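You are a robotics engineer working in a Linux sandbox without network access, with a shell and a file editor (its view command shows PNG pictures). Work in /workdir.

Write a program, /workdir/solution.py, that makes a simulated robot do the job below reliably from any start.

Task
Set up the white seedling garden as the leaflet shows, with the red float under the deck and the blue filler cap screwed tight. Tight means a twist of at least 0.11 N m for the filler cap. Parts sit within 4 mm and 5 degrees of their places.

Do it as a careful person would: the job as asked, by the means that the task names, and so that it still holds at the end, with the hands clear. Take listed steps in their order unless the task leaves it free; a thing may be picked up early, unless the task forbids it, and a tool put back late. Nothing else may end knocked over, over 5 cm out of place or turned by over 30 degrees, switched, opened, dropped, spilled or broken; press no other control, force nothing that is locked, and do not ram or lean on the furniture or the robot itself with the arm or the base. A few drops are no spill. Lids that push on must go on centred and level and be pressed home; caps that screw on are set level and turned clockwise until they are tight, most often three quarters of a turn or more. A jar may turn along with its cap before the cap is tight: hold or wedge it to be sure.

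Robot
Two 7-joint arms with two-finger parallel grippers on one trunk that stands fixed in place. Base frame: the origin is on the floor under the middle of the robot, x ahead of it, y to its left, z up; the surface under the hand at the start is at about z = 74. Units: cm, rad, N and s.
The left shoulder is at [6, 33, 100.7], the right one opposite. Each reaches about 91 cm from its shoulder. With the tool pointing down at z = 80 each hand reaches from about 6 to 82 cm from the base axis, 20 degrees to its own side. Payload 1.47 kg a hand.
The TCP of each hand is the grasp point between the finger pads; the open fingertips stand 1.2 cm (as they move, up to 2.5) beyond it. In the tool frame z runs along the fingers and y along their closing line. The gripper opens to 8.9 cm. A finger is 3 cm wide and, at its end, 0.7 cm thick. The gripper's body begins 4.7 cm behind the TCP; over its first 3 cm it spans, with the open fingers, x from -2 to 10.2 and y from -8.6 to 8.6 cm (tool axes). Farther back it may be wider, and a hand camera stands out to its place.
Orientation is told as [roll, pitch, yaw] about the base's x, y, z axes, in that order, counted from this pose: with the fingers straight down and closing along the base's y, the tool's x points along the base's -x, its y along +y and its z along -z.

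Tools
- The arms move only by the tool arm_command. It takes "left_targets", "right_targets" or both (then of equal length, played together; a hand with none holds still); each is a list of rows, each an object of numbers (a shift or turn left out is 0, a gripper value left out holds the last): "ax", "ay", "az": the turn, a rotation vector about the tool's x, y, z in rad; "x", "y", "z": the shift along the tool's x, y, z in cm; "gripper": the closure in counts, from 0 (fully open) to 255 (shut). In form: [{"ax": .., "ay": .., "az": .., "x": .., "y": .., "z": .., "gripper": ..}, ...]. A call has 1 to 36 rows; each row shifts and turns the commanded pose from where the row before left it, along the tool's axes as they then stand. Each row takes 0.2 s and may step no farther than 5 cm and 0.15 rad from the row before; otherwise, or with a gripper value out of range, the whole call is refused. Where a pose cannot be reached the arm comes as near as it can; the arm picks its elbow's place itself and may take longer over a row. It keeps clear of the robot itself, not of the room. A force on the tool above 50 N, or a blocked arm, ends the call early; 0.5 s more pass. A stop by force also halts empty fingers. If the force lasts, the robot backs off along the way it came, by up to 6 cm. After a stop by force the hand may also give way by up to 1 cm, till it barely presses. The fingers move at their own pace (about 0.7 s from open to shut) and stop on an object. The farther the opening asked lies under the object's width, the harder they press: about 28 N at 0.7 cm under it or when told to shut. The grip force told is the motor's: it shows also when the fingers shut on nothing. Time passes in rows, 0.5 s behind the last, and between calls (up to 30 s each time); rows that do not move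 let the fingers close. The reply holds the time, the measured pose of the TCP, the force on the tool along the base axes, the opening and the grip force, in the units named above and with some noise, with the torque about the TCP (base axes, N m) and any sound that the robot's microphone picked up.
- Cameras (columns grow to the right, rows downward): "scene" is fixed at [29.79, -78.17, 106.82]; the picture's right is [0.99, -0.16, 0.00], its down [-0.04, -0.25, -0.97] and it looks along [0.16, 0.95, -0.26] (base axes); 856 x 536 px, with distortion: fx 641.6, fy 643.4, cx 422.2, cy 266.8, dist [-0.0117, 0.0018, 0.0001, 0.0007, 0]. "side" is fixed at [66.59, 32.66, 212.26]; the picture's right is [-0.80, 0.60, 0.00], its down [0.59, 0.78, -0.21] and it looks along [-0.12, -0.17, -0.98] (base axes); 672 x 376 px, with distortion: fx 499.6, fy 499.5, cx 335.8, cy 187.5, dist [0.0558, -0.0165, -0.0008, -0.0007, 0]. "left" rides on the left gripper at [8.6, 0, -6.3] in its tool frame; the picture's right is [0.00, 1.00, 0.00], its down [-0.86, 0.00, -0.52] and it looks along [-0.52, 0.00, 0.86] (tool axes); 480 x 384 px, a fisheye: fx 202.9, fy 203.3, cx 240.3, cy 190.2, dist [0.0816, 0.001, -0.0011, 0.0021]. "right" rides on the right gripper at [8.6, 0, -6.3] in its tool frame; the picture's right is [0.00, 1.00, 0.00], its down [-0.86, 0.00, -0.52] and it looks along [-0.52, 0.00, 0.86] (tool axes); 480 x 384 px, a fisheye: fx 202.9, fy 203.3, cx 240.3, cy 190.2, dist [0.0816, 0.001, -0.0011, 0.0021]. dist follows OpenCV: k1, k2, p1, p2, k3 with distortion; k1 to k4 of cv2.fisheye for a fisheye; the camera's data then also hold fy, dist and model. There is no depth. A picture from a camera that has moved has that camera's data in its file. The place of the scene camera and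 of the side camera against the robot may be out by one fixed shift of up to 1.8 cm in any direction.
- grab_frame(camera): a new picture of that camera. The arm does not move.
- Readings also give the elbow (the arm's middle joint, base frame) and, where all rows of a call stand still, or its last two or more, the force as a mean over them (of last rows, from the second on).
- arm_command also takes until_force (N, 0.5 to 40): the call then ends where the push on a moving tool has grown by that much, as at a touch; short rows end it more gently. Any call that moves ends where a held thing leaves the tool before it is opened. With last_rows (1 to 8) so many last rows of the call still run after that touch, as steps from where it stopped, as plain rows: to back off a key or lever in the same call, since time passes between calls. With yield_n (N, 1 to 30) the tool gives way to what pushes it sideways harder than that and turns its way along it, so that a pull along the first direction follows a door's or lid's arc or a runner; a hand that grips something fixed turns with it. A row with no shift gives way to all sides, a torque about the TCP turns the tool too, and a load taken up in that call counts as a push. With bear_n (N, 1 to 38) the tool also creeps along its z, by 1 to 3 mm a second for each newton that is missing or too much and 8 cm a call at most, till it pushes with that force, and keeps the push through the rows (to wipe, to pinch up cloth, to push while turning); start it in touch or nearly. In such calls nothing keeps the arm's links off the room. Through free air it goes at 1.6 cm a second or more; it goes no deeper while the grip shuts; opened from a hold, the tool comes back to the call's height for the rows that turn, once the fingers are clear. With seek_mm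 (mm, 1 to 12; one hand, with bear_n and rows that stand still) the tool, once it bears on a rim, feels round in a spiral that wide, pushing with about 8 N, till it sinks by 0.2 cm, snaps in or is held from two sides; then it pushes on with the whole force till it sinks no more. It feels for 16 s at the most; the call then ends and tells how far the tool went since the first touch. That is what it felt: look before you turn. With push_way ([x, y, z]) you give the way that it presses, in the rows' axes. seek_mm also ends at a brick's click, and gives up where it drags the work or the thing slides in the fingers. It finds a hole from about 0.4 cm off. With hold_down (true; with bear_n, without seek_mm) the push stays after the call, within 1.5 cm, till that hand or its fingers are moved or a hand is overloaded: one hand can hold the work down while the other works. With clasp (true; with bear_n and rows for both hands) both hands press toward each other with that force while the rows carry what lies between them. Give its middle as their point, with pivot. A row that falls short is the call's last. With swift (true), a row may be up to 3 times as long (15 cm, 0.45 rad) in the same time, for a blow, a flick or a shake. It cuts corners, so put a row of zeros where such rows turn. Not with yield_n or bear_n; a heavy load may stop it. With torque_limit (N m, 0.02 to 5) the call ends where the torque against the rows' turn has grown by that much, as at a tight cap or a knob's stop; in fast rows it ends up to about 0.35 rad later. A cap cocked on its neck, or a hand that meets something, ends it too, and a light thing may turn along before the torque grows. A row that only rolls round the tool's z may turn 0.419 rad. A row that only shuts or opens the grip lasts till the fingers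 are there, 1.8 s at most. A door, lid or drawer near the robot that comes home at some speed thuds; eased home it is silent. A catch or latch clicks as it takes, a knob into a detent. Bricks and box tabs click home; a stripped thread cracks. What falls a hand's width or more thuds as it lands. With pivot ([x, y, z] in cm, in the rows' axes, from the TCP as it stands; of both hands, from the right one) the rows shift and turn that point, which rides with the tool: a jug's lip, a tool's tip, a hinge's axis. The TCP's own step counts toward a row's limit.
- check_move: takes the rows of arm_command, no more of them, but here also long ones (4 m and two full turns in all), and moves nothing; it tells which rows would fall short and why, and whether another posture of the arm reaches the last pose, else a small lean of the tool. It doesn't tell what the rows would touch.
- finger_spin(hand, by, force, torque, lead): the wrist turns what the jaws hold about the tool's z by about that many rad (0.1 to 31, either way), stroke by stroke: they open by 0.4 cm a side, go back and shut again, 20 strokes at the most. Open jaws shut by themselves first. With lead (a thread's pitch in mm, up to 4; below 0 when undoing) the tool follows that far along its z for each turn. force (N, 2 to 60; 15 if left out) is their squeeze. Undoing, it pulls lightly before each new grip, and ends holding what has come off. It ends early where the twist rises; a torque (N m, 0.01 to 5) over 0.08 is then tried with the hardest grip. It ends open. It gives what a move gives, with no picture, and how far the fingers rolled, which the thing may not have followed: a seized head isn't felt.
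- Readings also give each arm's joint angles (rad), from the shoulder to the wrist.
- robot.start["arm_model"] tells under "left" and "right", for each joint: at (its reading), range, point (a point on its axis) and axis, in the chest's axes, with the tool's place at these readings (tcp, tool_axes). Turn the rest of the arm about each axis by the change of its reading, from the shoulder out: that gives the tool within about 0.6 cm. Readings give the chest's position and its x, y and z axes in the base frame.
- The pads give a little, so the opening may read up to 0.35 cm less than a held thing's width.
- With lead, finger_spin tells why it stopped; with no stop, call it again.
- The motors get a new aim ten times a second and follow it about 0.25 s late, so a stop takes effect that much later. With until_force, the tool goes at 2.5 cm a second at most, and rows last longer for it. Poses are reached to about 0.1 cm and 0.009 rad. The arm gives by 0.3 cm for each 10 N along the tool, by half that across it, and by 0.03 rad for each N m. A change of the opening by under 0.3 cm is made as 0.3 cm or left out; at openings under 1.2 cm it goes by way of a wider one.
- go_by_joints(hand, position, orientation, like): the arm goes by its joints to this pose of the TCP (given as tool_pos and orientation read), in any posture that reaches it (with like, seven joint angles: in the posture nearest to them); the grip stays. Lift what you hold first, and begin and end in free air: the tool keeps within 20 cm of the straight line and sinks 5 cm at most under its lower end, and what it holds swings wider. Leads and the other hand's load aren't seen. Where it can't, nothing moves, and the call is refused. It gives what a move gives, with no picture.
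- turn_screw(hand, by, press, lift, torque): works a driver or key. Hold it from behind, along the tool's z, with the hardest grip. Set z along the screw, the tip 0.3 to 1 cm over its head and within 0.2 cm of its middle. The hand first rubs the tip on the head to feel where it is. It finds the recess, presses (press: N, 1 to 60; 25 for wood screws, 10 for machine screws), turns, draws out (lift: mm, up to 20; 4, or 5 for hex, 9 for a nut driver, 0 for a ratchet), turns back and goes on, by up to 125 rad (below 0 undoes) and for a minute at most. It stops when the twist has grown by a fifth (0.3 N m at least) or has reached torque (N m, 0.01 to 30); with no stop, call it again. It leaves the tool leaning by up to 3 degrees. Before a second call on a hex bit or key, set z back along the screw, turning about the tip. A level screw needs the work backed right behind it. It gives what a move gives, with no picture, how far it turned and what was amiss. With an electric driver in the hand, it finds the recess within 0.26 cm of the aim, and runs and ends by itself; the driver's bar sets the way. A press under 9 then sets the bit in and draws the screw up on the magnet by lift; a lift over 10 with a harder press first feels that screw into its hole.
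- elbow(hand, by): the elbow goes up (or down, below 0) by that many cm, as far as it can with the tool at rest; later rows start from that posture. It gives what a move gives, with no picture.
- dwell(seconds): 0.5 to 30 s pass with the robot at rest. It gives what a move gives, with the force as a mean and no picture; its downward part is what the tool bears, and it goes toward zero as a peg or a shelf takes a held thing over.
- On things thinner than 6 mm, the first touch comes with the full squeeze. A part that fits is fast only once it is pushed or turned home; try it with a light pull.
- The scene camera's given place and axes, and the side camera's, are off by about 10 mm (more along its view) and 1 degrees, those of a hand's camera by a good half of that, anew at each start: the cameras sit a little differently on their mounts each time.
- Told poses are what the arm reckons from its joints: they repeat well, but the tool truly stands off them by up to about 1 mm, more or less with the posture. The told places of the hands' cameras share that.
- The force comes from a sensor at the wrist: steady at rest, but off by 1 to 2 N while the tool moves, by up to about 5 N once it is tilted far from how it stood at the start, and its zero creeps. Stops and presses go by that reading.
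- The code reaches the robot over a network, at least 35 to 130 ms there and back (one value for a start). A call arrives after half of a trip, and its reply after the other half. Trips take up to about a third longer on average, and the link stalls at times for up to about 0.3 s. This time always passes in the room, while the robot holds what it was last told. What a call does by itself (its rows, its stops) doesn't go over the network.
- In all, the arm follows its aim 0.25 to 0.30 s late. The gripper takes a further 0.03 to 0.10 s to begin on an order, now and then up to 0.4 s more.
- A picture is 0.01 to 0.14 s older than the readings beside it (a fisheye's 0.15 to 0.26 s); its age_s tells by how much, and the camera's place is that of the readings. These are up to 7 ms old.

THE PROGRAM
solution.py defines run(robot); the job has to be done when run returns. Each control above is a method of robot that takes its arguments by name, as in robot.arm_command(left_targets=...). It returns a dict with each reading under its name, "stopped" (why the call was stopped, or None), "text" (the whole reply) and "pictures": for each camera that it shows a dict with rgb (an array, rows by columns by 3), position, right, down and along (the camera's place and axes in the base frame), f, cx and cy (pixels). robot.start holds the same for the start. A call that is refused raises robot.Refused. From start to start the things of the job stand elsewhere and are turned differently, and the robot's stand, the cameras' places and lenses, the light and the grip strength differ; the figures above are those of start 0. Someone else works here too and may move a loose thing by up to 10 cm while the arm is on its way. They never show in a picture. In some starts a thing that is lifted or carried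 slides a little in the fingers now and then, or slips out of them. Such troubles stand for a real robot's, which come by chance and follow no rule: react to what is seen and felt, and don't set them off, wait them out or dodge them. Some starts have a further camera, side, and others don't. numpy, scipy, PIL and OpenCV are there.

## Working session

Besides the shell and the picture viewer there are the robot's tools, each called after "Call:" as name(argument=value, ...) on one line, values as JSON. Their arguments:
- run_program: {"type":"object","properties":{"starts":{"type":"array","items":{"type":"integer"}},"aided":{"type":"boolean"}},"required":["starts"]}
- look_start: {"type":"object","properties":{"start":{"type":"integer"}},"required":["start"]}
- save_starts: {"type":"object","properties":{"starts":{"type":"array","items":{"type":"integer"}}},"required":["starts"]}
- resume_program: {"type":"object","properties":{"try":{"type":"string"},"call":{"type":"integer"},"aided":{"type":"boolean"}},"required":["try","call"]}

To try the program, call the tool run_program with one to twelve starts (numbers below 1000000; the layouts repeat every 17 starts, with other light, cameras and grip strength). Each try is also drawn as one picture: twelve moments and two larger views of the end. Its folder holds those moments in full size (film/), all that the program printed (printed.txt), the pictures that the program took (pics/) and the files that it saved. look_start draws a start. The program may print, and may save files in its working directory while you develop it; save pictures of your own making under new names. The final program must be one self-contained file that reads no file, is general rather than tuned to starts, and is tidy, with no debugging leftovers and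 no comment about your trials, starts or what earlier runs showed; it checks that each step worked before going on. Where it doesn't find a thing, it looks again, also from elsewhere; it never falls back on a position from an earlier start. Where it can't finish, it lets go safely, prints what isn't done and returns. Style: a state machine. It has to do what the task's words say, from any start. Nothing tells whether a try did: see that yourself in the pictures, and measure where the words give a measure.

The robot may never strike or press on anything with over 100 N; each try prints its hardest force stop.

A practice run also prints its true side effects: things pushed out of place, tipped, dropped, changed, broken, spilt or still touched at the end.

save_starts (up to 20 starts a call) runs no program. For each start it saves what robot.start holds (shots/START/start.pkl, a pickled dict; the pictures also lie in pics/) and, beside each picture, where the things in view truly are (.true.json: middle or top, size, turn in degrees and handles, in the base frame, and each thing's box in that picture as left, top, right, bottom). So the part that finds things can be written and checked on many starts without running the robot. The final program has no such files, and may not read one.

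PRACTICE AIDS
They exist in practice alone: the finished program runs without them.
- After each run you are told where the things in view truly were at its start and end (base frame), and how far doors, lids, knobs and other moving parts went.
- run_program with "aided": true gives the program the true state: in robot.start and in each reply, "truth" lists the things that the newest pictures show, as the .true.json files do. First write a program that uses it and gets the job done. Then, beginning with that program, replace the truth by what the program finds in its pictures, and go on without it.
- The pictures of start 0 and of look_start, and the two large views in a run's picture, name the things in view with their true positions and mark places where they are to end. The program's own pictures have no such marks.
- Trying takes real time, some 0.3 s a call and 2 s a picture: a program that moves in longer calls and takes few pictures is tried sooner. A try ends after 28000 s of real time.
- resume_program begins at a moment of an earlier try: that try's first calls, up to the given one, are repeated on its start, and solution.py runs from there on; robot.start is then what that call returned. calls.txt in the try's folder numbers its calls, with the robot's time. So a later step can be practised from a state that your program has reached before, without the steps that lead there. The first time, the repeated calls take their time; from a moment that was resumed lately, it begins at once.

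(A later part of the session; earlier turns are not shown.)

```bash
cd /workdir && cat src/a_*.py src/b_*.py src/c_*.py src/d_*.py
```

```text
"""Assemble the seedling garden as its leaflet shows.

A state machine takes the leaflet's steps in order: float, deck, filler cap, net cups, plugs,
domes, markers, posts, lamp bar. Parts are found and measured by fitting their shapes to the
hand cameras' pictures, and each step is checked before the next begins. Units: cm, rad, N.
"""
from collections import namedtuple
from contextlib import suppress
from copy import copy
from itertools import islice, product

import cv2
import numpy as np
from scipy import ndimage
from scipy.sparse.csgraph import dijkstra
from scipy.spatial.transform import Rotation

TABLE = 74.0
AHEAD, LEFT, UP = np.eye(3)
TOOL_DOWN = np.diag([-1.0, 1.0, -1.0])
HANDS = ("left", "right")


class Setback(Exception):
    """A step went wrong in a way that another attempt may mend."""


class Unreachable(Setback):
    """An arm has no clear posture or way for a move; it hasn't moved."""


# ---------------------------------------------------------------- poses (4 x 4 matrices)

def turn(vector):
    """The rotation matrix of a rotation vector."""
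    return cv2.Rodrigues(np.asarray(vector, float))[0]


def turn_of(matrix):
    """The rotation vector of a rotation matrix or pose."""
    return Rotation.from_matrix(matrix[:3, :3]).as_rotvec()


def pose(position=(0, 0, 0), rotation=None):
    out = np.eye(4)
    out[:3, 3] = position
    if rotation is not None:
        out[:3, :3] = rotation
    return out


def upright(x, y, z, yaw=0.0):
    return pose((x, y, z), turn((0, 0, yaw)))


def nudge(six):
    """The pose of three shifts and a rotation vector."""
    return pose(six[:3], turn(six[3:]))


def inverse(frame):
    return pose(-frame[:3, :3].T @ frame[:3, 3], frame[:3, :3].T)


def carry(frame, points):
    return np.asarray(points, float) @ frame[:3, :3].T + frame[:3, 3]


def raised(frame, height):
    return pose((0, 0, height)) @ frame


def yaw_of(frame):
    return float(np.arctan2(-frame[0, 1], frame[1, 1]))


def lean_of(frame):
    return float(np.arccos(np.clip(frame[2, 2], -1, 1)))


def wrap(angle, period=2 * np.pi):
    return (angle + period / 2) % period - period / 2


def norm(vectors):
    return np.linalg.norm(vectors, axis=-1)


def unit(vectors):
    return vectors / (norm(vectors)[..., None] + 1e-12)


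# ---------------------------------------------------------------- shapes as sampled edges

def circle(radius, x=0.0, y=0.0, count=40):
    angle = np.arange(count) * 2 * np.pi / count
    return np.c_[x + radius * np.cos(angle), y + radius * np.sin(angle)]


def oblong(length, width, x=0.0, y=0.0, corner=0.0):
    """A rectangle's outline, anticlockwise, with rounded corners."""
    points = []
    for k, (sx, sy) in enumerate(((1, 1), (-1, 1), (-1, -1), (1, -1))):
        steps = np.linspace(0.02, 0.98, 3 + int(4 * corner)) if corner else np.array([0.5])
        angle = (k + steps) * np.pi / 2
        points.append(np.c_[x + sx * (length / 2 - corner) + corner * np.cos(angle),
                            y + sy * (width / 2 - corner) + corner * np.sin(angle)])
    return np.vstack(points)


class Edges:
    """Points on a shape's edges, each with its tangent and the normals of its two faces.

    An edge counts where it is on the shape's outline; a painted one wherever its first face
    shows. colour names what is expected on the inner side of the edge; None allows anything.
    """

    def __init__(self, colour, starts, ends, first, second, painted=False, spacing=0.4):
        counts = np.maximum(1, np.round(norm(ends - starts) / spacing).astype(int))
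        index = np.repeat(np.arange(len(starts)), counts)
        share = np.concatenate([(np.arange(n) + 0.5) / n for n in counts])[:, None]
        self.colour, self.painted = colour, painted
        self.points = starts[index] + share * (ends - starts)[index]
        self.tangents = unit(ends - starts)[index]
        self.first, self.second = first[index], second[index]

    def seen_from(self, eye):
        """The visible points, their tangents and the ways that lead out of the colour."""
        one = np.sum(self.first * (eye - self.points), axis=1) > 0
        two = np.sum(self.second * (eye - self.points), axis=1) > 0
        keep = one if self.painted else one != two
        outward = self.second if self.painted else self.first + self.second
        return self.points[keep], self.tangents[keep], outward[keep]


def loft(colour, rings, hole=False, spacing=0.4):
    """The edges of a solid, or of a hole, through outlines at rising heights."""
    grid = np.array([np.c_[outline, np.full(len(outline), z)] for outline, z in rings])
    ahead = np.roll(grid, -1, axis=1)
    sides = unit(np.cross(ahead[:-1] - grid[:-1], grid[1:] - grid[:-1])) * (-1 if hole else 1)
    lid = np.broadcast_to(UP, grid[:1].shape)
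    faces = np.concatenate([-lid, sides, lid])
    groups = [(grid, ahead, faces[:-1], faces[1:])]
    if not hole:
        groups.append((grid[:-1], grid[1:], np.roll(sides, 1, axis=1), sides))
    columns = [np.vstack([group[k].reshape(-1, 3) for group in groups]) for k in range(4)]
    return Edges(colour, *columns, spacing=spacing)


def prism(colour, outline, low, high, **options):
    return loft(colour, [(outline, low), (outline, high)], **options)


def lathe(colour, profile, x=0.0, y=0.0, **options):
    return loft(colour, [(circle(radius, x, y), z) for radius, z in profile], **options)


def painted(colour, outline, z, turned=(0, 0, 0)):
    """An outline that has the colour inside, on a face that looks up until it is turned."""
    starts = np.c_[outline, np.full(len(outline), z)] @ turn(turned).T
    ends, face = np.roll(starts, -1, axis=0), turn(turned) @ UP
    return Edges(colour, starts, ends, np.broadcast_to(face, starts.shape),
                 unit(np.cross(ends - starts, face)), painted=True, spacing=0.25)


# ---------------------------------------------------------------- shapes as solids

Solid = namedtuple("Solid", "frame half radius colour")


def block(length, width, low, high, x=0.0, y=0.0, colour=None):
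    """A box. One with a colour serves to spot its thing; if it has no height, for that alone."""
    half = np.array([length, width, high - low]) / 2
    return Solid(pose((x, y, (low + high) / 2)), half, norm(half), colour)


def peg(radius, low, high, x=0.0, y=0.0, colour=None):
    return block(2 * radius, 2 * radius, low, high, x, y, colour)._replace(radius=radius)


def placed(frame, solids):
    return [solid._replace(frame=frame @ solid.frame) for solid in solids]


def beads(solids):
    """Spheres (x, y, z, radius) that roughly fill the solids."""
    rows = []
    for frame, half, _, _ in (solid for solid in solids if solid.half[2]):
        size = np.clip(half.min(), 0.8, 2.6)
        axes = [np.linspace(-1, 1, int(np.ceil(h / size / 1.3))) * max(h - size, 0) for h in half]
        centres = np.stack(np.meshgrid(*axes), axis=-1).reshape(-1, 3)
        rows.append(np.c_[carry(frame, centres), np.full(len(centres), size)])
    return np.vstack(rows)


class Bodies:
    """Solids, each a box cut to a cylinder about its own z, stacked for many queries at once."""

    def __init__(self, solids):
        solids = [solid for solid in solids if solid.half[2]] or solids
        self.inward = np.array([inverse(solid.frame)[:3] for solid in solids], np.float32)
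        self.halves = np.array([solid.half for solid in solids], np.float32).T[..., None]
        self.radii = np.array([solid.radius for solid in solids], np.float32)[:, None]

    def local(self, points):
        """The points' x, y and z in every solid's own frame."""
        flat = np.reshape(points, (-1, 3)).astype(np.float32)
        return (self.inward[..., :3] @ flat.T + self.inward[..., 3:]).swapaxes(0, 1)

    def distance(self, points):
        """How far each point lies outside the nearest solid; below zero inside one."""
        local = self.local(points)
        x, y, z = np.abs(local) - self.halves
        side = np.hypot(np.maximum(x, 0), np.maximum(y, 0)) + np.minimum(np.maximum(x, y), 0)
        side = np.maximum(side, np.hypot(local[0], local[1]) - self.radii)
        gap = np.hypot(np.maximum(side, 0), np.maximum(z, 0)) + np.minimum(np.maximum(side, z), 0)
        return gap.min(axis=0).reshape(np.shape(points)[:-1])

    def hide(self, eye, points, slack=0.1):
        """Which points lie inside a solid, or behind one as the eye sees it."""
        start = self.local(eye)
        ray = self.local(points) - start + 1e-6
        one, two = (slack - self.halves - start) / ray, (self.halves - slack - start) / ray
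        a = ray[0] ** 2 + ray[1] ** 2
        b = start[0] * ray[0] + start[1] * ray[1]
        c = start[0] ** 2 + start[1] ** 2 - (self.radii - slack) ** 2
        root = np.sqrt(np.maximum(b * b - a * c, 0))
        enter = np.maximum(np.minimum(one, two).max(axis=0), (-b - root) / a)
        leave = np.minimum(np.maximum(one, two).min(axis=0), (-b + root) / a)
        return ((enter < leave) & (enter > 0) & (enter < 1)).any(axis=0)


# ---------------------------------------------------------------- the parts

# Colours as log(red / green), log(green / blue) and 0.3 log(brightness), less the table's.
COLOURS = {
    "white": (-0.23, -0.28, 0.1), "slate": (-0.37, -0.25, -0.14), "black": (-0.17, -0.24, -0.45),
    "brown": (0.13, 0.15, -0.42), "clear": (-0.17, -0.2, 0.07), "red": (1.0, -0.12, -0.17),
    "blue": (-0.7, -0.84, -0.05), "green": (-0.57, 0.38, -0.12), "purple": (0.1, -0.75, -0.15),
    "yellow": (0.0, 1.15, -0.08), "steel": (-0.2, -0.22, 0.0)}

# The fingertips reach down to point and close along a line over width, starting from opening.
# A grip with a cost is a second choice.
Grip = namedtuple("Grip", "point closing width opening cost", defaults=(0,))
# A kind looks the same in so many places in one turn about its z; ROUND stands for any turn.
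# It can rest on a floor when turned about its y by any of its leans. Once it has toppled, it is
# taken by a pinch about a point. It counts as seen where the least share of its edges is found.
Kind = namedtuple("Kind", "name solids edges places grips leans pinches least tell",
                  defaults=(1, (), (0,), (), 0.4, None))
# A tell bears out a part whose edges could be mistaken. Of its points that face a camera, a
# share above low must have tints that pass the test, and a share above high leaves no doubt.
Tell = namedtuple("Tell", "points normals test low high")
ROUND, LYING, INVERTED = 24, np.pi / 2, np.pi

HOLE_XS, HOLE_Y, RAIL_Y = (-6.8, 0.0, 6.8), 1.2, -3.8
STEM_X, NECK_X, SOCKET_X = -12.2, 12.2, 16.3
PLATE, RAIL_TOP, NECK_TOP = 0.4, 1.9, 2.2
FOOT, FLOOR, LEDGE, RIM, SOCKET_TOP = 0.2, 0.55, 6.0, 7.07, 6.57

TANK = Kind(
    "tank",
    [block(30, 11, RIM, RIM, colour="white"), block(30, 11, 0, FLOOR),
     peg(1.6, FLOOR, 2.0, STEM_X, HOLE_Y)]
    + [block(29.6, 0.7, 0, RIM, y=y) for y in (-5.15, 5.15)]
    + [block(0.7, 10.6, 0, RIM, x) for x in (-14.65, 14.65)]
    + [peg(1.37, 0, SOCKET_TOP, x) for x in (-SOCKET_X, SOCKET_X)]
    + [peg(1.37, SOCKET_TOP, SOCKET_TOP, x, colour="white") for x in (-SOCKET_X, SOCKET_X)]
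    + [block(30, 0.5, RIM, RIM, y=y, colour="white") for y in (-5.3, 5.3)],
    [prism("white", oblong(30, 11, corner=0.4), FOOT, RIM),
     prism("slate", circle(1.6, STEM_X, HOLE_Y, 24), 0.5, 2.0, spacing=0.2)]
    + [prism("white", circle(1.37, x, 0, 24), FOOT, SOCKET_TOP) for x in (-SOCKET_X, SOCKET_X)])

DECK = Kind(
    "deck",
    [block(29.3, 10.3, 0, PLATE, colour="slate"), block(18.6, 1.25, PLATE, RAIL_TOP, y=RAIL_Y),
     peg(1.45, PLATE, NECK_TOP, NECK_X, HOLE_Y)],
    [prism("slate", oblong(29.3, 10.3), 0, PLATE),
     prism("slate", circle(0.7, STEM_X, HOLE_Y, 16), 0, PLATE, hole=True),
     painted("black", circle(1.05, NECK_X, HOLE_Y, 24), NECK_TOP)]
    + [prism("slate", circle(2.15, x, HOLE_Y), 0, PLATE, hole=True) for x in HOLE_XS]
    + [painted("black", oblong(2.55, 0.6, x, RAIL_Y), RAIL_TOP) for x in HOLE_XS],
    grips=[Grip((x, RAIL_Y, 1.2), closing, 1.25, 3.0, 0.1 * abs(x)) for x in (0, -3.4, 3.4)
           for closing in (LEFT, -LEFT)])

FLOAT = Kind(
    "float", [peg(1.2, 0, 1.75, colour="red"), peg(0.3, 1.75, 8.1, colour="red")],
    [lathe("red", [(1.2, 0), (1.2, 1.75)]), lathe("red", [(0.3, 1.75), (0.3, 8.1)], spacing=0.25)],
    ROUND, [Grip((0, 0, 5.9), LEFT, 0.6, 2.6)], (0, LYING, 1.71),
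    [Grip((0, 0, 6.0), LEFT, 0.6, 2.6), Grip((0, 0, 0.9), LEFT, 2.4, 4.0, 2)])

CAP = Kind(
    "cap", [peg(1.76, 0, 1.77, colour="blue")],
    [lathe("blue", [(1.76, 0), (1.76, 1.77)]), painted(None, circle(1.5), 0, (0, INVERTED, 0))],
    ROUND, [Grip((0, 0, 0.7), LEFT, 3.5, 5.2)], (0, LYING, INVERTED),
    [Grip((0, 0, 0.9), LEFT, 3.5, 5.2), Grip((0, 0, 0.9), UP, 1.77, 3.4, 4)])

CUP = Kind(
    "net cup",
    [peg(1.6, 0, 3.75, colour="black"), peg(1.9, 2.4, 3.75), peg(2.55, 3.75, 4.1, colour="black"),
     peg(2.15, 4.1, 5.0)],
    [lathe("black", [(1.45, 0), (2.08, 3.8)]), lathe("black", [(2.53, 3.8), (2.53, 4.18)]),
     lathe("black", [(2.22, 4.18), (2.09, 4.98)])],
    ROUND, [Grip((0, 0, 3.1), LEFT, 5.0, 6.6), Grip((0, 0, 4.3), LEFT, 4.35, 5.9, 8)],
    (0, 1.31, INVERTED), [Grip((0, 0, 3.9), LEFT, 5.0, 6.6), Grip((0, 0, 2.5), UP, 5.0, 6.6, 4)])

PLUG = Kind(
    "plug", [peg(1.33, 0, 3.5, colour="brown"), peg(1.58, 3.5, 5.2, colour="brown"),
             peg(1.0, 5.8, 6.6, colour="green")],
    [lathe("brown", [(1.24, 0), (1.41, 2.5), (1.67, 5.17)])],
    ROUND, [Grip((0, 0, 4.2), LEFT, 3.3, 4.9)], (0, 1.49, INVERTED),
    [Grip((0, 0, 4.8), LEFT, 3.3, 4.9), Grip((0, 0, 1.5), LEFT, 2.9, 4.5, 2)],
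    tell=Tell(np.c_[circle(0.6, count=12), np.full(12, 6.2)], 0.8 * UP,
              lambda tints: tints[:, 1] - tints[:, 0] > 0.25, 0.1, 0.35))

# All shows through a dome, but nothing looks dark.
SHELL = lathe("clear", [(2.53, 0), (2.5, 3.7), (2.25, 4.1), (1.7, 4.5), (0.8, 4.6)])
DOME = Kind(
    "dome", [peg(2.5, 0, 4.5, colour="clear")],
    [SHELL, prism("clear", circle(2.4), 0, 0.05, hole=True)],
    ROUND, [Grip((0, 0, 1.8), LEFT, 5.0, 6.6)], (0, LYING, INVERTED),
    [Grip((0, 0, 2.6), LEFT, 5.0, 6.6), Grip((0, 0, 2.3), UP, 4.6, 6.2, 4)],
    tell=Tell(SHELL.points, unit(SHELL.first + SHELL.second) * (SHELL.points[:, 2:] > 0.3),
              lambda tints: tints[:, 2] > -0.33, 0.8, 0.97))

MARKER_WIDTHS = ((1.5, 0), (2.1, 0.14), (2.4, 0.5), (2.4, 4.1), (2.1, 4.46), (1.5, 4.6))
MARKERS = [Kind(
    colour + " marker", [block(0.3, 2.4, 0, 4.6, colour=colour)],
    [loft(colour, [(oblong(0.27, width), z) for width, z in MARKER_WIDTHS], spacing=0.2)]
    + [painted(None, oblong(0.5, 1.8, -3.33 * side), 0.135, (0, side * LYING, 0)) for side in (1, -1)],
    2, [Grip((0, 0, 2.6), LEFT, 2.4, 3.8)], (LYING,),
    [Grip((0, 0, 3.4), LEFT, 2.4, 3.8), Grip((0, 0, 2.3), UP, 4.6, 6.0, 4), Grip((0, 0, 2.8), AHEAD, 0.3, 2.0, 4)])
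    for colour in ("green", "purple", "yellow")]

POST = Kind(
    "post", [peg(0.7, 0, 17, colour="steel")], [lathe(None, [(0.68, 0), (0.68, 17)])],
    ROUND, [Grip((0, 0, 13.5), LEFT, 1.4, 3.2)], (LYING,),
    [Grip((0, 0, z), LEFT, 1.4, 3.2, 0.2 * abs(z - 13)) for z in (13, 15.5, 9, 4)], 0.5)

BAR = Kind(
    "lamp bar",
    [block(36.4, 4.2, 2.2, 2.2, colour="white"), block(33, 4.2, 1.7, 2.75)]
    + [peg(1.85, 0, 2.75, x) for x in (-SOCKET_X, SOCKET_X)],
    [prism("white", oblong(36.4, 4.2, corner=1.9), 1.7, 2.75)]
    + [prism("slate", circle(1.8, x, 0, 24), 0, 1.7) for x in (-SOCKET_X, SOCKET_X)],
    2, [Grip((x, 0, 1.5), LEFT, 4.2, 5.2, 0.1 * abs(x)) for x in (0, -3.4, 3.4)], least=0.28)

# The rack's y runs from its markers to its posts.
RACK_MARKERS, RACK_POSTS = (0.0, 5.0, -5.0), ((-2.62, 11.7), (2.62, 11.7))
RACK = Kind(
    "rack",
    [block(9.9, 18, 0, 1.1, y=2.55), block(9.9, 3.9, 0, 3.8, y=11.7)]
    + [block(4.7, 1.25, 1.1, 2.4, y=y) for y in RACK_MARKERS],
    [painted(None, oblong(9.9, 18, y=2.55), 1.1), painted(None, oblong(9.9, 3.9, y=11.7), 3.8)]
    + [painted(None, oblong(4.7, 1.25, y=y), 2.4) for y in RACK_MARKERS]
    + [painted("brown", circle(0.72, x, y, 16), 3.8) for x, y in RACK_POSTS])

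# A leaflet leans back, toward its stand's y.
STAND = Kind("leaflet", [block(40, 13, 0, 4, y=10)] + [
    block(length, 6, 0, 0, length / 2 - 21.15, 3.2, "white") for length in (6, 30)], [])
SHEET = Kind("sheet", [block(42.3, 0.6, 0, 30.2, y=0.3)],
             [prism("white", oblong(42.3, 0.6, y=0.3), 0, 30.2, spacing=0.8)])
SHEET_ON_STAND = pose(rotation=turn((-0.49, 0, 0)))


def resting(kind, lean, floor):
    """The pose in which a thing of the kind lies on a floor at the given lean."""
    rotation = turn((0, lean, 0))
    heights = [edges.points @ rotation[2] for edges in kind.edges] if lean else [[0]]
    return pose((0, 0, floor - min(map(min, heights))), rotation)


class Thing:
    """Something in the room. It rides on its base, a thing or a hand, if it has one."""

    def __init__(self, kind, frame=np.eye(4), base=None):
        self.kind, self.name = kind, kind.name
        self.base, self.riders, self.local = None, [], frame
        self.mount(base, frame)

    @property
    def frame(self):
        return self.base.frame @ self.local if self.base else self.local

    @frame.setter
    def frame(self, frame):
        self.local = inverse(self.base.frame) @ frame if self.base else frame

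    @property
    def middle(self):
        points = beads(self.kind.solids)[:, :3]
        return carry(self.frame, (points.min(axis=0) + points.max(axis=0)) / 2)

    @property
    def outline(self):
        return carry(self.frame, np.vstack([edges.points for edges in self.kind.edges]))

    @property
    def floor(self):
        return self.outline[:, 2].min()

    def mount(self, base, local=None):
        """Let it ride on another base, or on none, where it is or at the given place on it."""
        frame = self.frame
        if self.base:
            self.base.riders.remove(self)
        if base:
            base.riders.append(self)
        self.base = base
        self.frame = frame
        if local is not None:
            self.local = local

    def root(self):
        return self.base.root() if isinstance(self.base, Thing) else self

    def group(self):
        """The thing and all that rides on it."""
        return [self] + [thing for rider in self.riders for thing in rider.group()]

    def solids(self, origin=np.eye(4)):
        """The solids of its group, as seen from the given frame."""
        return [solid for thing in self.group()
                for solid in placed(inverse(origin) @ thing.frame, thing.kind.solids)]


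def loaded_rack():
    rack = Thing(RACK)
    for kind, y in zip(MARKERS, RACK_MARKERS):
        Thing(kind, upright(0, y, 1.2, np.pi / 2), rack)
    for x, y in RACK_POSTS:
        Thing(POST, pose((x, y, 1.0)), rack)
    return rack


def leaflet():
    return Thing(SHEET, SHEET_ON_STAND, Thing(STAND)).base
```

```bash
cd /workdir && cat src/e_*.py src/f_*.py
```

```text
# ---------------------------------------------------------------- the arms' geometry

FULL_OPENING = 8.9
ARM_MARGIN, HAND_MARGIN = 1.5, 0.1
ELBOW_OFFSETS = (0.0, -6.0, 6.0, -12.0, 12.0, -19.0, 19.0)


def fingertip(opening):
    """How far the fingertips stand beyond the TCP."""
    return np.sqrt(5.5 ** 2 - (opening / 2 - 0.9) ** 2) - 3.0


def finger_beads(opening):
    """Spheres (x, y, z, radius) for the fingers and their knuckles, in the tool frame."""
    tip, y = fingertip(opening), opening / 2
    rows = [(x, y + 0.35, tip - z, 0.4) for x in (-1.1, -0.4, 0.4, 1.1) for z in (0.35, 1.1)]
    rows += [(x, y + 0.7, tip - z, 0.75) for x in (-0.75, 0.75) for z in (2.2, 3.3, 4.4)]
    rows += [(0, y + 1.7, tip - 5.6, 1.5), (0, 4.0 + 0.72 * y, tip - 7.2, 1.6)]
    return np.vstack([rows, np.multiply(rows, (1, -1, 1, 1))])


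PALM_BEADS = np.array(
    [(0, y, -7.1, 2.7) for y in (-2.9, 0, 2.9)] + [(0, y, -10.8, 3.2) for y in (-2.3, 2.3)]
    + [(0, y, -15, 3.9) for y in (-1.5, 1.5)]
    + [(-3.8, 0, -9.7, 2.7), (9.3, 0, -8.1, 2.4), (6.8, 0, -10, 1.1), (4.8, 0, -11.3, 1.1)])


class Arm:
    """The kinematics and bulk of one arm, for many postures at once."""

    def __init__(self, start, side):
        model = start["arm_model"][side]
        chest = pose(start["chest position"], np.transpose(start["chest axes"]))
        self.sign = 1 if side == "left" else -1
        self.zero, self.limits = np.array(model["at"]), np.array(model["range"])
        self.points = carry(chest, model["point"])
        self.axes = unit(np.array(model["axis"]) @ chest[:3, :3].T)
        self.tip = chest @ pose(model["tcp"], turn(turn_of(np.transpose(model["tool_axes"]))))
        self.twists = np.zeros((7, 4, 4))
        self.twists[:, :3, :3] = np.cross(np.eye(3), self.axes[:, None])
        self.twists[:, :3, 3] = np.cross(self.points, self.axes)
        self.shoulder = shoulder = self.points[0]
        elbow, wrist = self.points[3], self.points[4]
        _, back, down, out, rear, across, _ = self.axes * self.sign
        self.bulk = [
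            (0, shoulder - 6.5 * back, 5.5), (1, shoulder - 10 * down - 6.5 * back, 5.5),
            (1, shoulder - 19 * down, 5.0), (2, elbow - 3 * out, 5.0),
            (2, elbow - 3 * out + 7 * down, 5.0), (3, elbow + 7.5 * out, 6.3),
            (3, wrist + 27 * rear + 7.5 * out, 5.8), (3, wrist + 27 * rear, 4.5),
            (3, wrist + 17 * rear, 4.3), (4, wrist + 7 * rear + 6 * across, 4.0),
            (4, wrist + 5.5 * across, 4.5), (4, wrist - 1.5 * across, 4.5),
            (6, carry(self.tip, (0, 0, -26)), 4.3), (6, carry(self.tip, (0, 0, -19)), 4.3)]

    def links(self, joints):
        """How each link has moved from the model's posture."""
        angles = (joints - self.zero)[..., None, None]
        links = np.eye(4) + np.sin(angles) * self.twists
        links += (1 - np.cos(angles)) * (self.twists @ self.twists)
        for k in range(1, 7):
            links[:, k] = links[:, k - 1] @ links[:, k]
        return links

    def tools(self, joints):
        return self.links(joints)[:, 6] @ self.tip

    def spheres(self, joints, hand):
        """The centres and radii of the arm's spheres, followed by those of the hand."""
        links = self.links(joints)
        centres = [links[:, k, :3, :3] @ centre + links[:, k, :3, 3] for k, centre, _ in self.bulk]
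        tools = links[:, 6] @ self.tip
        held = hand[:, :3] @ tools[:, :3, :3].swapaxes(1, 2) + tools[:, None, :3, 3]
        radii = np.r_[[radius + ARM_MARGIN for _, _, radius in self.bulk], hand[:, 3] + HAND_MARGIN]
        return np.concatenate([np.stack(centres, axis=1), held], axis=1), radii

    def seeds(self, goals):
        """Elbow-up postures that point toward the goals."""
        away = goals[:, :3, 3] - 24.7 * goals[:, :3, 2] - self.shoulder
        bearing = np.arctan2(away[:, 1], away[:, 0])
        reach = np.clip((norm(away) - 35) / 35, 0, 1)
        joints = np.tile([0.0, -0.4, 0.0, 2.2, 0.0, 1.3, 0.1], (len(goals), 1))
        joints[:, 0] = -self.sign * bearing
        return joints + reach[:, None] * np.array([0, 1.4, 0, -1.5, 0, -0.2, 0])

    def solve(self, goals, joints, offsets=None):
        """Postures that reach the goals from the given ones, and which of them do.

        With offsets, the elbow is drawn that far sideways out of the arm's upright plane.
        """
        joints = np.array(joints, float)
        sideways = unit(np.cross(UP, goals[:, :3, 3] - 24.7 * goals[:, :3, 2] - self.shoulder))
        for count in range(10 if offsets is None else 22):
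            links = self.links(joints)
            tools = links[:, 6] @ self.tip
            axes = np.einsum("nkij,kj->nki", links[..., :3, :3], self.axes)
            points = np.einsum("nkij,kj->nki", links[..., :3, :3], self.points) + links[..., :3, 3]
            sine = np.cross(tools[:, :3, :3], goals[:, :3, :3], axis=1).sum(axis=2) / 2
            cosine = (np.sum(tools[:, :3, :3] * goals[:, :3, :3], axis=(1, 2)) - 1) / 2
            error = np.zeros((len(goals), 7))
            slope = np.zeros((len(goals), 7, 7))
            error[:, :3] = (goals - tools)[:, :3, 3] / 30
            error[:, 3:6] = unit(sine) * np.arctan2(norm(sine), cosine)[:, None]
            slope[..., :3] = np.cross(axes, tools[:, None, :3, 3] - points) / 30
            slope[..., 3:6] = axes
            if offsets is not None and count < 15:
                swing = np.cross(axes[:, :3], points[:, 3:4] - points[:, :3])
                slope[:, :3, 6] = np.einsum("nki,ni->nk", swing, sideways) / 120
                error[:, 6] = (offsets - np.sum((points[:, 3] - self.shoulder) * sideways, 1)) / 120
            damping = (2e-4 + 0.03 * norm(error[:, :6]))[:, None, None] * np.eye(7)
            step = np.linalg.solve(slope @ slope.swapaxes(1, 2) + damping, slope @ error[..., None])
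            joints += step[..., 0] / np.maximum(1, np.abs(step[:, :6]).max(axis=1) / 0.5)
        if offsets is not None:
            joints[:, 6] = wrap(joints[:, 6])
        return joints, (norm(error[:, :6]) < 2e-3) & (self.slack(joints) > 0.12)

    def slack(self, joints):
        """How far the postures are from a joint's limit, a straight elbow or a locked shoulder.

        Near that lock, a small move of the tool swings the elbow far out.
        """
        room = np.minimum(joints - self.limits[:, 0], self.limits[:, 1] - joints).min(axis=1)
        lock = np.hypot(joints[:, 1], np.cos(joints[:, 2]))
        return np.min([room, joints[:, 3] - 0.58, lock - 0.3], axis=0)


# ---------------------------------------------------------------- seeing

CELL = 0.5
GRID = np.stack(np.meshgrid(np.arange(15, 105, CELL), np.arange(-75, 75, CELL), indexing="ij"), -1)
DRAWS = np.random.default_rng(0).uniform(-2, 2, (1500, 12))


class Match(namedtuple("Match", "frame hits count correction spread")):
    """A fitted pose, at which so many hits were found of a count of points that should show."""

    @property
    def share(self):
        return self.hits / (self.count + 3)

    @property
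    def weight(self):
        """What speaks for the pose, less what speaks against it."""
        return self.hits - 0.4 * self.count


def tint(colours):
    red, green, blue = np.moveaxis(np.log(np.maximum(colours, 0) + 6), -1, 0)
    return np.stack([red - green, green - blue, 0.1 * (red + green + blue)], axis=-1)


class View:
    """A picture from a hand's fisheye camera."""

    def __init__(self, hand, picture):
        self.hand, self.tool = hand, hand.frame
        axes = np.transpose([picture["right"], picture["down"], picture["along"]])
        self.told = pose(picture["position"], turn(turn_of(axes)))
        self.focus = np.array([picture["f"], picture["fy"]])
        self.centre = np.array([picture["cx"], picture["cy"]])
        self.lens = np.r_[picture["dist"][::-1], 1.0]
        self.colours = cv2.GaussianBlur(picture["rgb"].astype(np.float32), (0, 0), 0.6)
        self.free = np.zeros(self.colours.shape[:2], np.uint8)
        cv2.circle(self.free, self.centre.astype(int), 228, 1, -1)
        self.free[:6] = self.free[325:] = 0
        fingers = finger_beads(hand.opening)
        centres = carry(hand.frame, fingers[:, :3])
        sizes = self.focus[0] * (fingers[:, 3] + hand.doubt) / norm(centres - self.camera[:3, 3])
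        for pixel, size in zip(self.project(centres), sizes):
            cv2.circle(self.free, pixel.astype(int), int(1.15 * size), 0, -1)

    @property
    def camera(self):
        return self.told @ self.hand.correction

    def carried(self):
        """The same picture as if it had been taken from where the hand is now."""
        view = copy(self)
        view.told = self.hand.frame @ inverse(self.tool) @ self.told
        return view

    def project(self, points, camera=None):
        camera = self.camera if camera is None else camera
        local = (points - camera[:3, 3]) @ camera[:3, :3]
        angle = np.arctan2(norm(local[..., :2]), local[..., 2])
        bent = angle * np.polyval(self.lens, angle ** 2)
        return self.centre + self.focus * unit(local[..., :2]) * bent[..., None]

    def sample(self, pixels):
        return cv2.remap(self.colours, pixels.astype(np.float32), None, cv2.INTER_CUBIC)

    def shows(self, points, scenery):
        """Which points are in the picture and hidden neither by the hand nor by the scenery."""
        pixels = np.clip(self.project(points), 0, np.subtract(self.free.shape[::-1], 1)).astype(int)
        shown = self.free[pixels[..., 1], pixels[..., 0]] > 0
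        if scenery and shown.any():
            shown[shown] = ~scenery.hide(self.camera[:3, 3], points[shown])
        return shown

    def tints(self, points, scenery=None):
        """The tints seen at a table of points, and which of the points show."""
        return tint(self.sample(self.project(points))) - self.hand.wood, self.shows(points, scenery)

    def plan(self, grid, z, scenery=None):
        return self.tints(np.dstack([grid, np.full(grid.shape[:2], z)]), scenery)

    def edge_profiles(self, points, tangents, outward, looks, reach):
        """Scan across expected edges, in half pixels: their normals, where edges are, how sure."""
        pixels = self.project(points)
        along = unit(self.project(points + 0.01 * tangents) - pixels)
        normals = along[:, ::-1] * (1, -1)
        leaving = np.sum(normals * (self.project(points + 0.01 * outward) - pixels), axis=1)
        normals *= np.where(leaving < 0, -1, 1)[:, None]
        steps = np.arange(-2 * reach - 4, 2 * reach + 5) / 2
        lines = pixels[:, None] + steps[:, None] * normals[:, None]
        profile = sum(self.sample(lines + k * along[:, None]) for k in (-1, 0, 1)) / 3
        contrast = norm(profile[:, 2:] - profile[:, :-2])
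        before, peak, after = contrast[:, 2:-4], contrast[:, 3:-3], contrast[:, 4:-2]
        tints = tint(profile) - self.hand.wood
        unlike = norm(tints - looks[:, None, :3])
        step = looks[:, 3:4] * (unlike[:, 8:] - unlike[:, :-8])
        step += looks[:, 4:] * norm(tints[:, 8:] - tints[:, :-8])
        sure = np.clip(step / 0.08 - 0.3, 0, 1) * np.clip(peak / 4 - 0.3, 0, 1)
        sure *= ((peak >= before) & (peak > after)) * (0.6 + 0.4 * np.tanh(peak / 15))
        places = steps[4:-4] + 0.25 * (before - after) / np.minimum(before - 2 * peak + after, -1e-6)
        return normals, places, sure


def edge_look(colour):
    """An edge's inner colour, how much a step to that colour counts and how much any step does."""
    if colour is None:
        return 0, 0, 0, 0, 0.7
    return *COLOURS[colour], 1, 2.0 * (colour == "clear")


def opaque(solids):
    return Bodies([solid for solid in solids if solid.colour != "clear"] + [block(1, 1, 0, 1)])


def visible_edges(thing, view, scenery, alone):
    """Points, tangents, outward ways and looks of the edges that a view should show."""
    rows = []
    for part in [thing] if alone else [thing] + thing.riders:
        frame = part.frame
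        eye = carry(inverse(frame), view.camera[:3, 3])
        for edges in part.kind.edges:
            points, tangents, outward = edges.seen_from(eye)
            row = np.c_[carry(frame, points), tangents @ frame[:3, :3].T, outward @ frame[:3, :3].T,
                        np.tile(edge_look(edges.colour), (len(points), 1))]
            if part.kind.places == ROUND and not edges.painted:
                beyond = 2 * (points + 0.3 * unit(outward)) - eye
                row = row[~opaque(part.kind.solids).hide(eye, beyond)]
            rows.append(row)
    rows = np.vstack(rows)
    return np.hsplit(rows[view.shows(rows[:, :3], scenery)], (3, 6, 9))


def scan(thing, views, others, pivot, spread, widest, alone):
    """Edge profiles in all views, with how each point would shift for each unknown.

    Edges close to the camera get a blur above one, as they magnify the shape's own errors.
    """
    scenery = opaque(others + thing.solids())
    found = []
    for view in views:
        points, *rest = visible_edges(thing, view, scenery, alone)
        if len(points) < 8:
            continue
        normals, places, sure = view.edge_profiles(points, *rest, widest)
        pixels, slopes = view.project(points), []
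        for column in spread.T * 0.01:
            moved = carry(pivot @ nudge(column[:6]) @ inverse(pivot), points)
            shifted = view.project(moved, view.camera @ nudge(column[6:]))
            slopes.append(np.sum((shifted - pixels) * normals, axis=1) / 0.01)
        blur = np.maximum(1, 13 / norm(points - view.camera[:3, 3]))
        found.append((np.transpose(slopes), places, sure, blur[:, None]))
    return [np.vstack(column) for column in zip(*found)]


def vote(slopes, sure):
    """The values of the unknowns, out of many drawn, that bring most points near an edge."""
    some = slice(None, None, 1 + len(slopes) // 400)
    slopes, best = slopes[some], np.zeros(slopes.shape[1])
    for scale, width in ((1.0, 3.0), (0.25, 1.5)):
        heat = ndimage.grey_dilation(sure[some], structure=-0.3 * (np.arange(-6, 7)[None] / width) ** 2)
        heat = np.pad(np.maximum(heat, 0), ((0, 0), (1, 1)))
        draws = np.vstack([best, best + scale * DRAWS[:, :len(best)]])
        index = np.clip(np.rint(2 * draws @ slopes.T) + heat.shape[1] // 2, 0, heat.shape[1] - 1)
        scores = heat[np.arange(len(slopes)), index.astype(int)].mean(axis=1)
        best = draws[np.argmax(scores - 0.004 * np.sum(draws ** 2, axis=1))]
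    return best


def credit(thing, views, others):
    """How far the views bear a thing out by its kind's tell, from 0 to 1."""
    tell, passed = thing.kind.tell, [True] * 2
    for view in views:
        sights = unit(carry(inverse(thing.frame), view.camera[:3, 3]) - tell.points)
        tints, shown = view.tints(carry(thing.frame, tell.points)[None], opaque(others))
        passed.extend(tell.test(tints[0, shown[0] & (np.sum(sights * tell.normals, axis=1) > 0.35)]))
    return np.interp(np.mean(passed), (tell.low, tell.high), (0, 1))


def fit(thing, views, others, spread, pivot=None, alone=False):
    """Fit the edges of a thing, and of its riders, to the views. Nothing is changed.

    spread tells how far the thing may be off: six amounts for shifts and turns in the pivot
    frame, or a matrix whose columns also hold six for the camera's mount. others are solids
    that may hide it.
    """
    if np.ndim(spread) == 1:
        spread = np.eye(12, 6)[:, np.flatnonzero(spread)] * np.extract(spread, spread)
    pivot = thing.frame if pivot is None else pivot
    frame, hand = thing.frame, views[0].hand
    correction, total = hand.correction, np.zeros(spread.shape[1])
    match = Match(frame, 0.0, 0, correction, spread)
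    for round_ in range(3):
        scanned = scan(thing, views, others, pivot, spread, 4 if round_ else 24, alone)
        if not scanned:
            break
        slopes, places, sure, blur = scanned
        change = np.zeros_like(total) if round_ else vote(slopes, sure)
        slopes, places = slopes / blur, places / blur
        for width in (2.0, 1.5, 1.0, 0.8):
            misses = places - (slopes @ change)[:, None]
            nearest = np.argmax(sure * np.exp(-0.5 * (misses / (1.5 * width)) ** 2), axis=1)[:, None]
            miss, trust = (np.take_along_axis(a, nearest, 1)[:, 0] for a in (misses, sure))
            weights = trust / (1 + (miss / width) ** 2) ** 2
            firmness = slopes.T @ (slopes * weights[:, None]) + np.eye(len(total))
            change += np.linalg.solve(firmness, slopes.T @ (weights * miss) - total - change)
        total += change
        shift = spread @ total
        thing.frame = pivot @ nudge(shift[:6]) @ inverse(pivot) @ frame
        hand.correction = correction @ nudge(shift[6:])
        hits = np.minimum(trust / 0.5, 1) * np.exp(-0.5 * miss ** 2)
        match = Match(thing.frame, hits.sum(), len(hits), hand.correction,
                      spread @ np.linalg.cholesky(np.linalg.inv(firmness)))
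    if thing.kind.tell:
        match = match._replace(hits=match.hits * credit(thing, views, others))
    thing.frame, hand.correction = frame, correction
    return match


def likeness(views, grid, z, colour, scenery):
    """How much each point of a level grid looks like the colour, over all views that show it."""
    total, count = 0.0, 0.3
    for view in views:
        tints, shown = view.plan(grid, z, scenery)
        like = 1 - norm(tints - COLOURS[colour]) / norm(np.array(COLOURS[colour]))
        total, count = total + shown * np.clip(like, 0, 0.7) / 0.7, count + shown
    return (total / count).astype(np.float32)


def spot(thing, views, others, rest, area, yaws=None):
    """Frames at which the colours in the views suggest the thing, resting in the given way."""
    (x0, x1), (y0, y1) = area
    rows, columns = (np.flatnonzero((axis >= low) & (axis <= high)) for axis, low, high
                     in ((GRID[:, 0, 0], x0, x1), (GRID[0, :, 1], y0, y1)))
    grid, scenery = GRID[np.ix_(rows, columns)], Bodies(others) if others else None
    marks = placed(rest, [solid for solid in thing.solids(thing.frame) if solid.colour])
    plans = [likeness(views, grid, mark.frame[2, 3], mark.colour, scenery) for mark in marks]
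    size = int(max(norm(mark.frame[:2, 3]) + norm(mark.half) for mark in marks) / CELL) + 6
    window = np.stack(np.mgrid[-size:size + 1, -size:size + 1], axis=-1) * CELL
    if yaws is None:
        places = thing.kind.places if rest[2, 2] ** 2 > 0.9 else 1
        yaws = np.arange(0, 2 * np.pi / places, 0.3 if size < 16 or places == ROUND else 0.1)
    scores = np.zeros((len(yaws),) + grid.shape[:2], np.float32)
    for score, yaw in zip(scores, yaws):
        for mark, plan in zip(placed(upright(0, 0, 0, yaw), marks), plans):
            gap = Bodies([mark]).distance(np.dstack([window, np.full(window.shape[:2], mark.frame[2, 3])]))
            inside, band = gap < 0.2, (gap > 0.5) & (gap < 2.0)
            kernel = (inside / inside.sum() - band / band.sum()) / len(marks)
            score += cv2.filter2D(plan, -1, kernel, borderType=cv2.BORDER_REFLECT)
    near = (np.count_nonzero(yaws < yaws[0] + 1.2), 7, 7)
    peaks = np.argwhere((scores == ndimage.maximum_filter(scores, near, mode="wrap")) & (scores > 0.08))
    peaks = peaks[np.argsort(-scores[tuple(peaks.T)])][:200]
    return [(upright(*grid[i, j], 0, yaws[k]) @ rest, scores[k, i, j]) for k, i, j in peaks]


class Hull:
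    """The space about a point that all views show in a kind's colour."""

    def __init__(self, kind, views, others, centre):
        marks = [solid for solid in kind.solids if solid.colour]
        cube = np.array(list(product(np.linspace(-0.85, 0.85, 5), repeat=3)))
        self.points = np.vstack([
            carry(mark.frame, (cube * mark.half)[norm(cube[:, :2] * mark.half[:2]) < mark.radius][::2])
            for mark in marks if mark.colour == marks[0].colour])
        self.size = norm(self.points.std(axis=0))
        self.cell = (norm(np.ptp(self.points, axis=0)) + 8) / 40
        self.corner = np.r_[centre[:2] - 20 * self.cell, TABLE]
        grid, scenery = self.corner[:2] + self.cell * np.stack(np.mgrid[:41, :41], axis=-1), opaque(others)
        self.values = np.dstack([likeness(views, grid, z, marks[0].colour, scenery) ** 2
                                 for z in TABLE + np.arange(0, 16, self.cell)])

    def fill(self, frames):
        """How well things at the frames lie within it."""
        cells = (frames[..., :3, :3] @ self.points.T + frames[..., :3, 3:] - self.corner[:, None]) / self.cell
        return ndimage.map_coordinates(self.values, np.moveaxis(cells, -2, 0), order=1).mean(axis=-1)

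    def guesses(self, count):
        """Frames, turned in any way, that fill it best: the ends of many climbs by random steps."""
        core = ndimage.gaussian_filter(self.values, self.size / 2 / self.cell)
        best = pose(self.corner + self.cell * np.array(np.unravel_index(core.argmax(), core.shape)))
        chance, middle = np.random.default_rng(0), pose(self.points.mean(axis=0))
        for shift, swing in ((0.3, 3), (0.3, 0.4), (0.2, 0.3), (0.1, 0.15), (0.05, 0.07), (0.02, 0.03)):
            draws = chance.normal(size=(40 * 80, 6)) * (np.arange(40 * 80) % 80 > 0)[:, None]
            steps = np.tile(np.eye(4), (len(draws), 1, 1))
            steps[:, :3, :3] = Rotation.from_rotvec(swing * draws[:, 3:]).as_matrix()
            steps[:, :3, 3] = shift * self.size * draws[:, :3]
            frames = best[..., None, :, :] @ steps.reshape(40, 80, 4, 4)
            best = frames[np.arange(40), self.fill(frames @ inverse(middle)).argmax(axis=1)]
        best = best @ inverse(middle)
        return best[np.argsort(-self.fill(best))[:count]]
```

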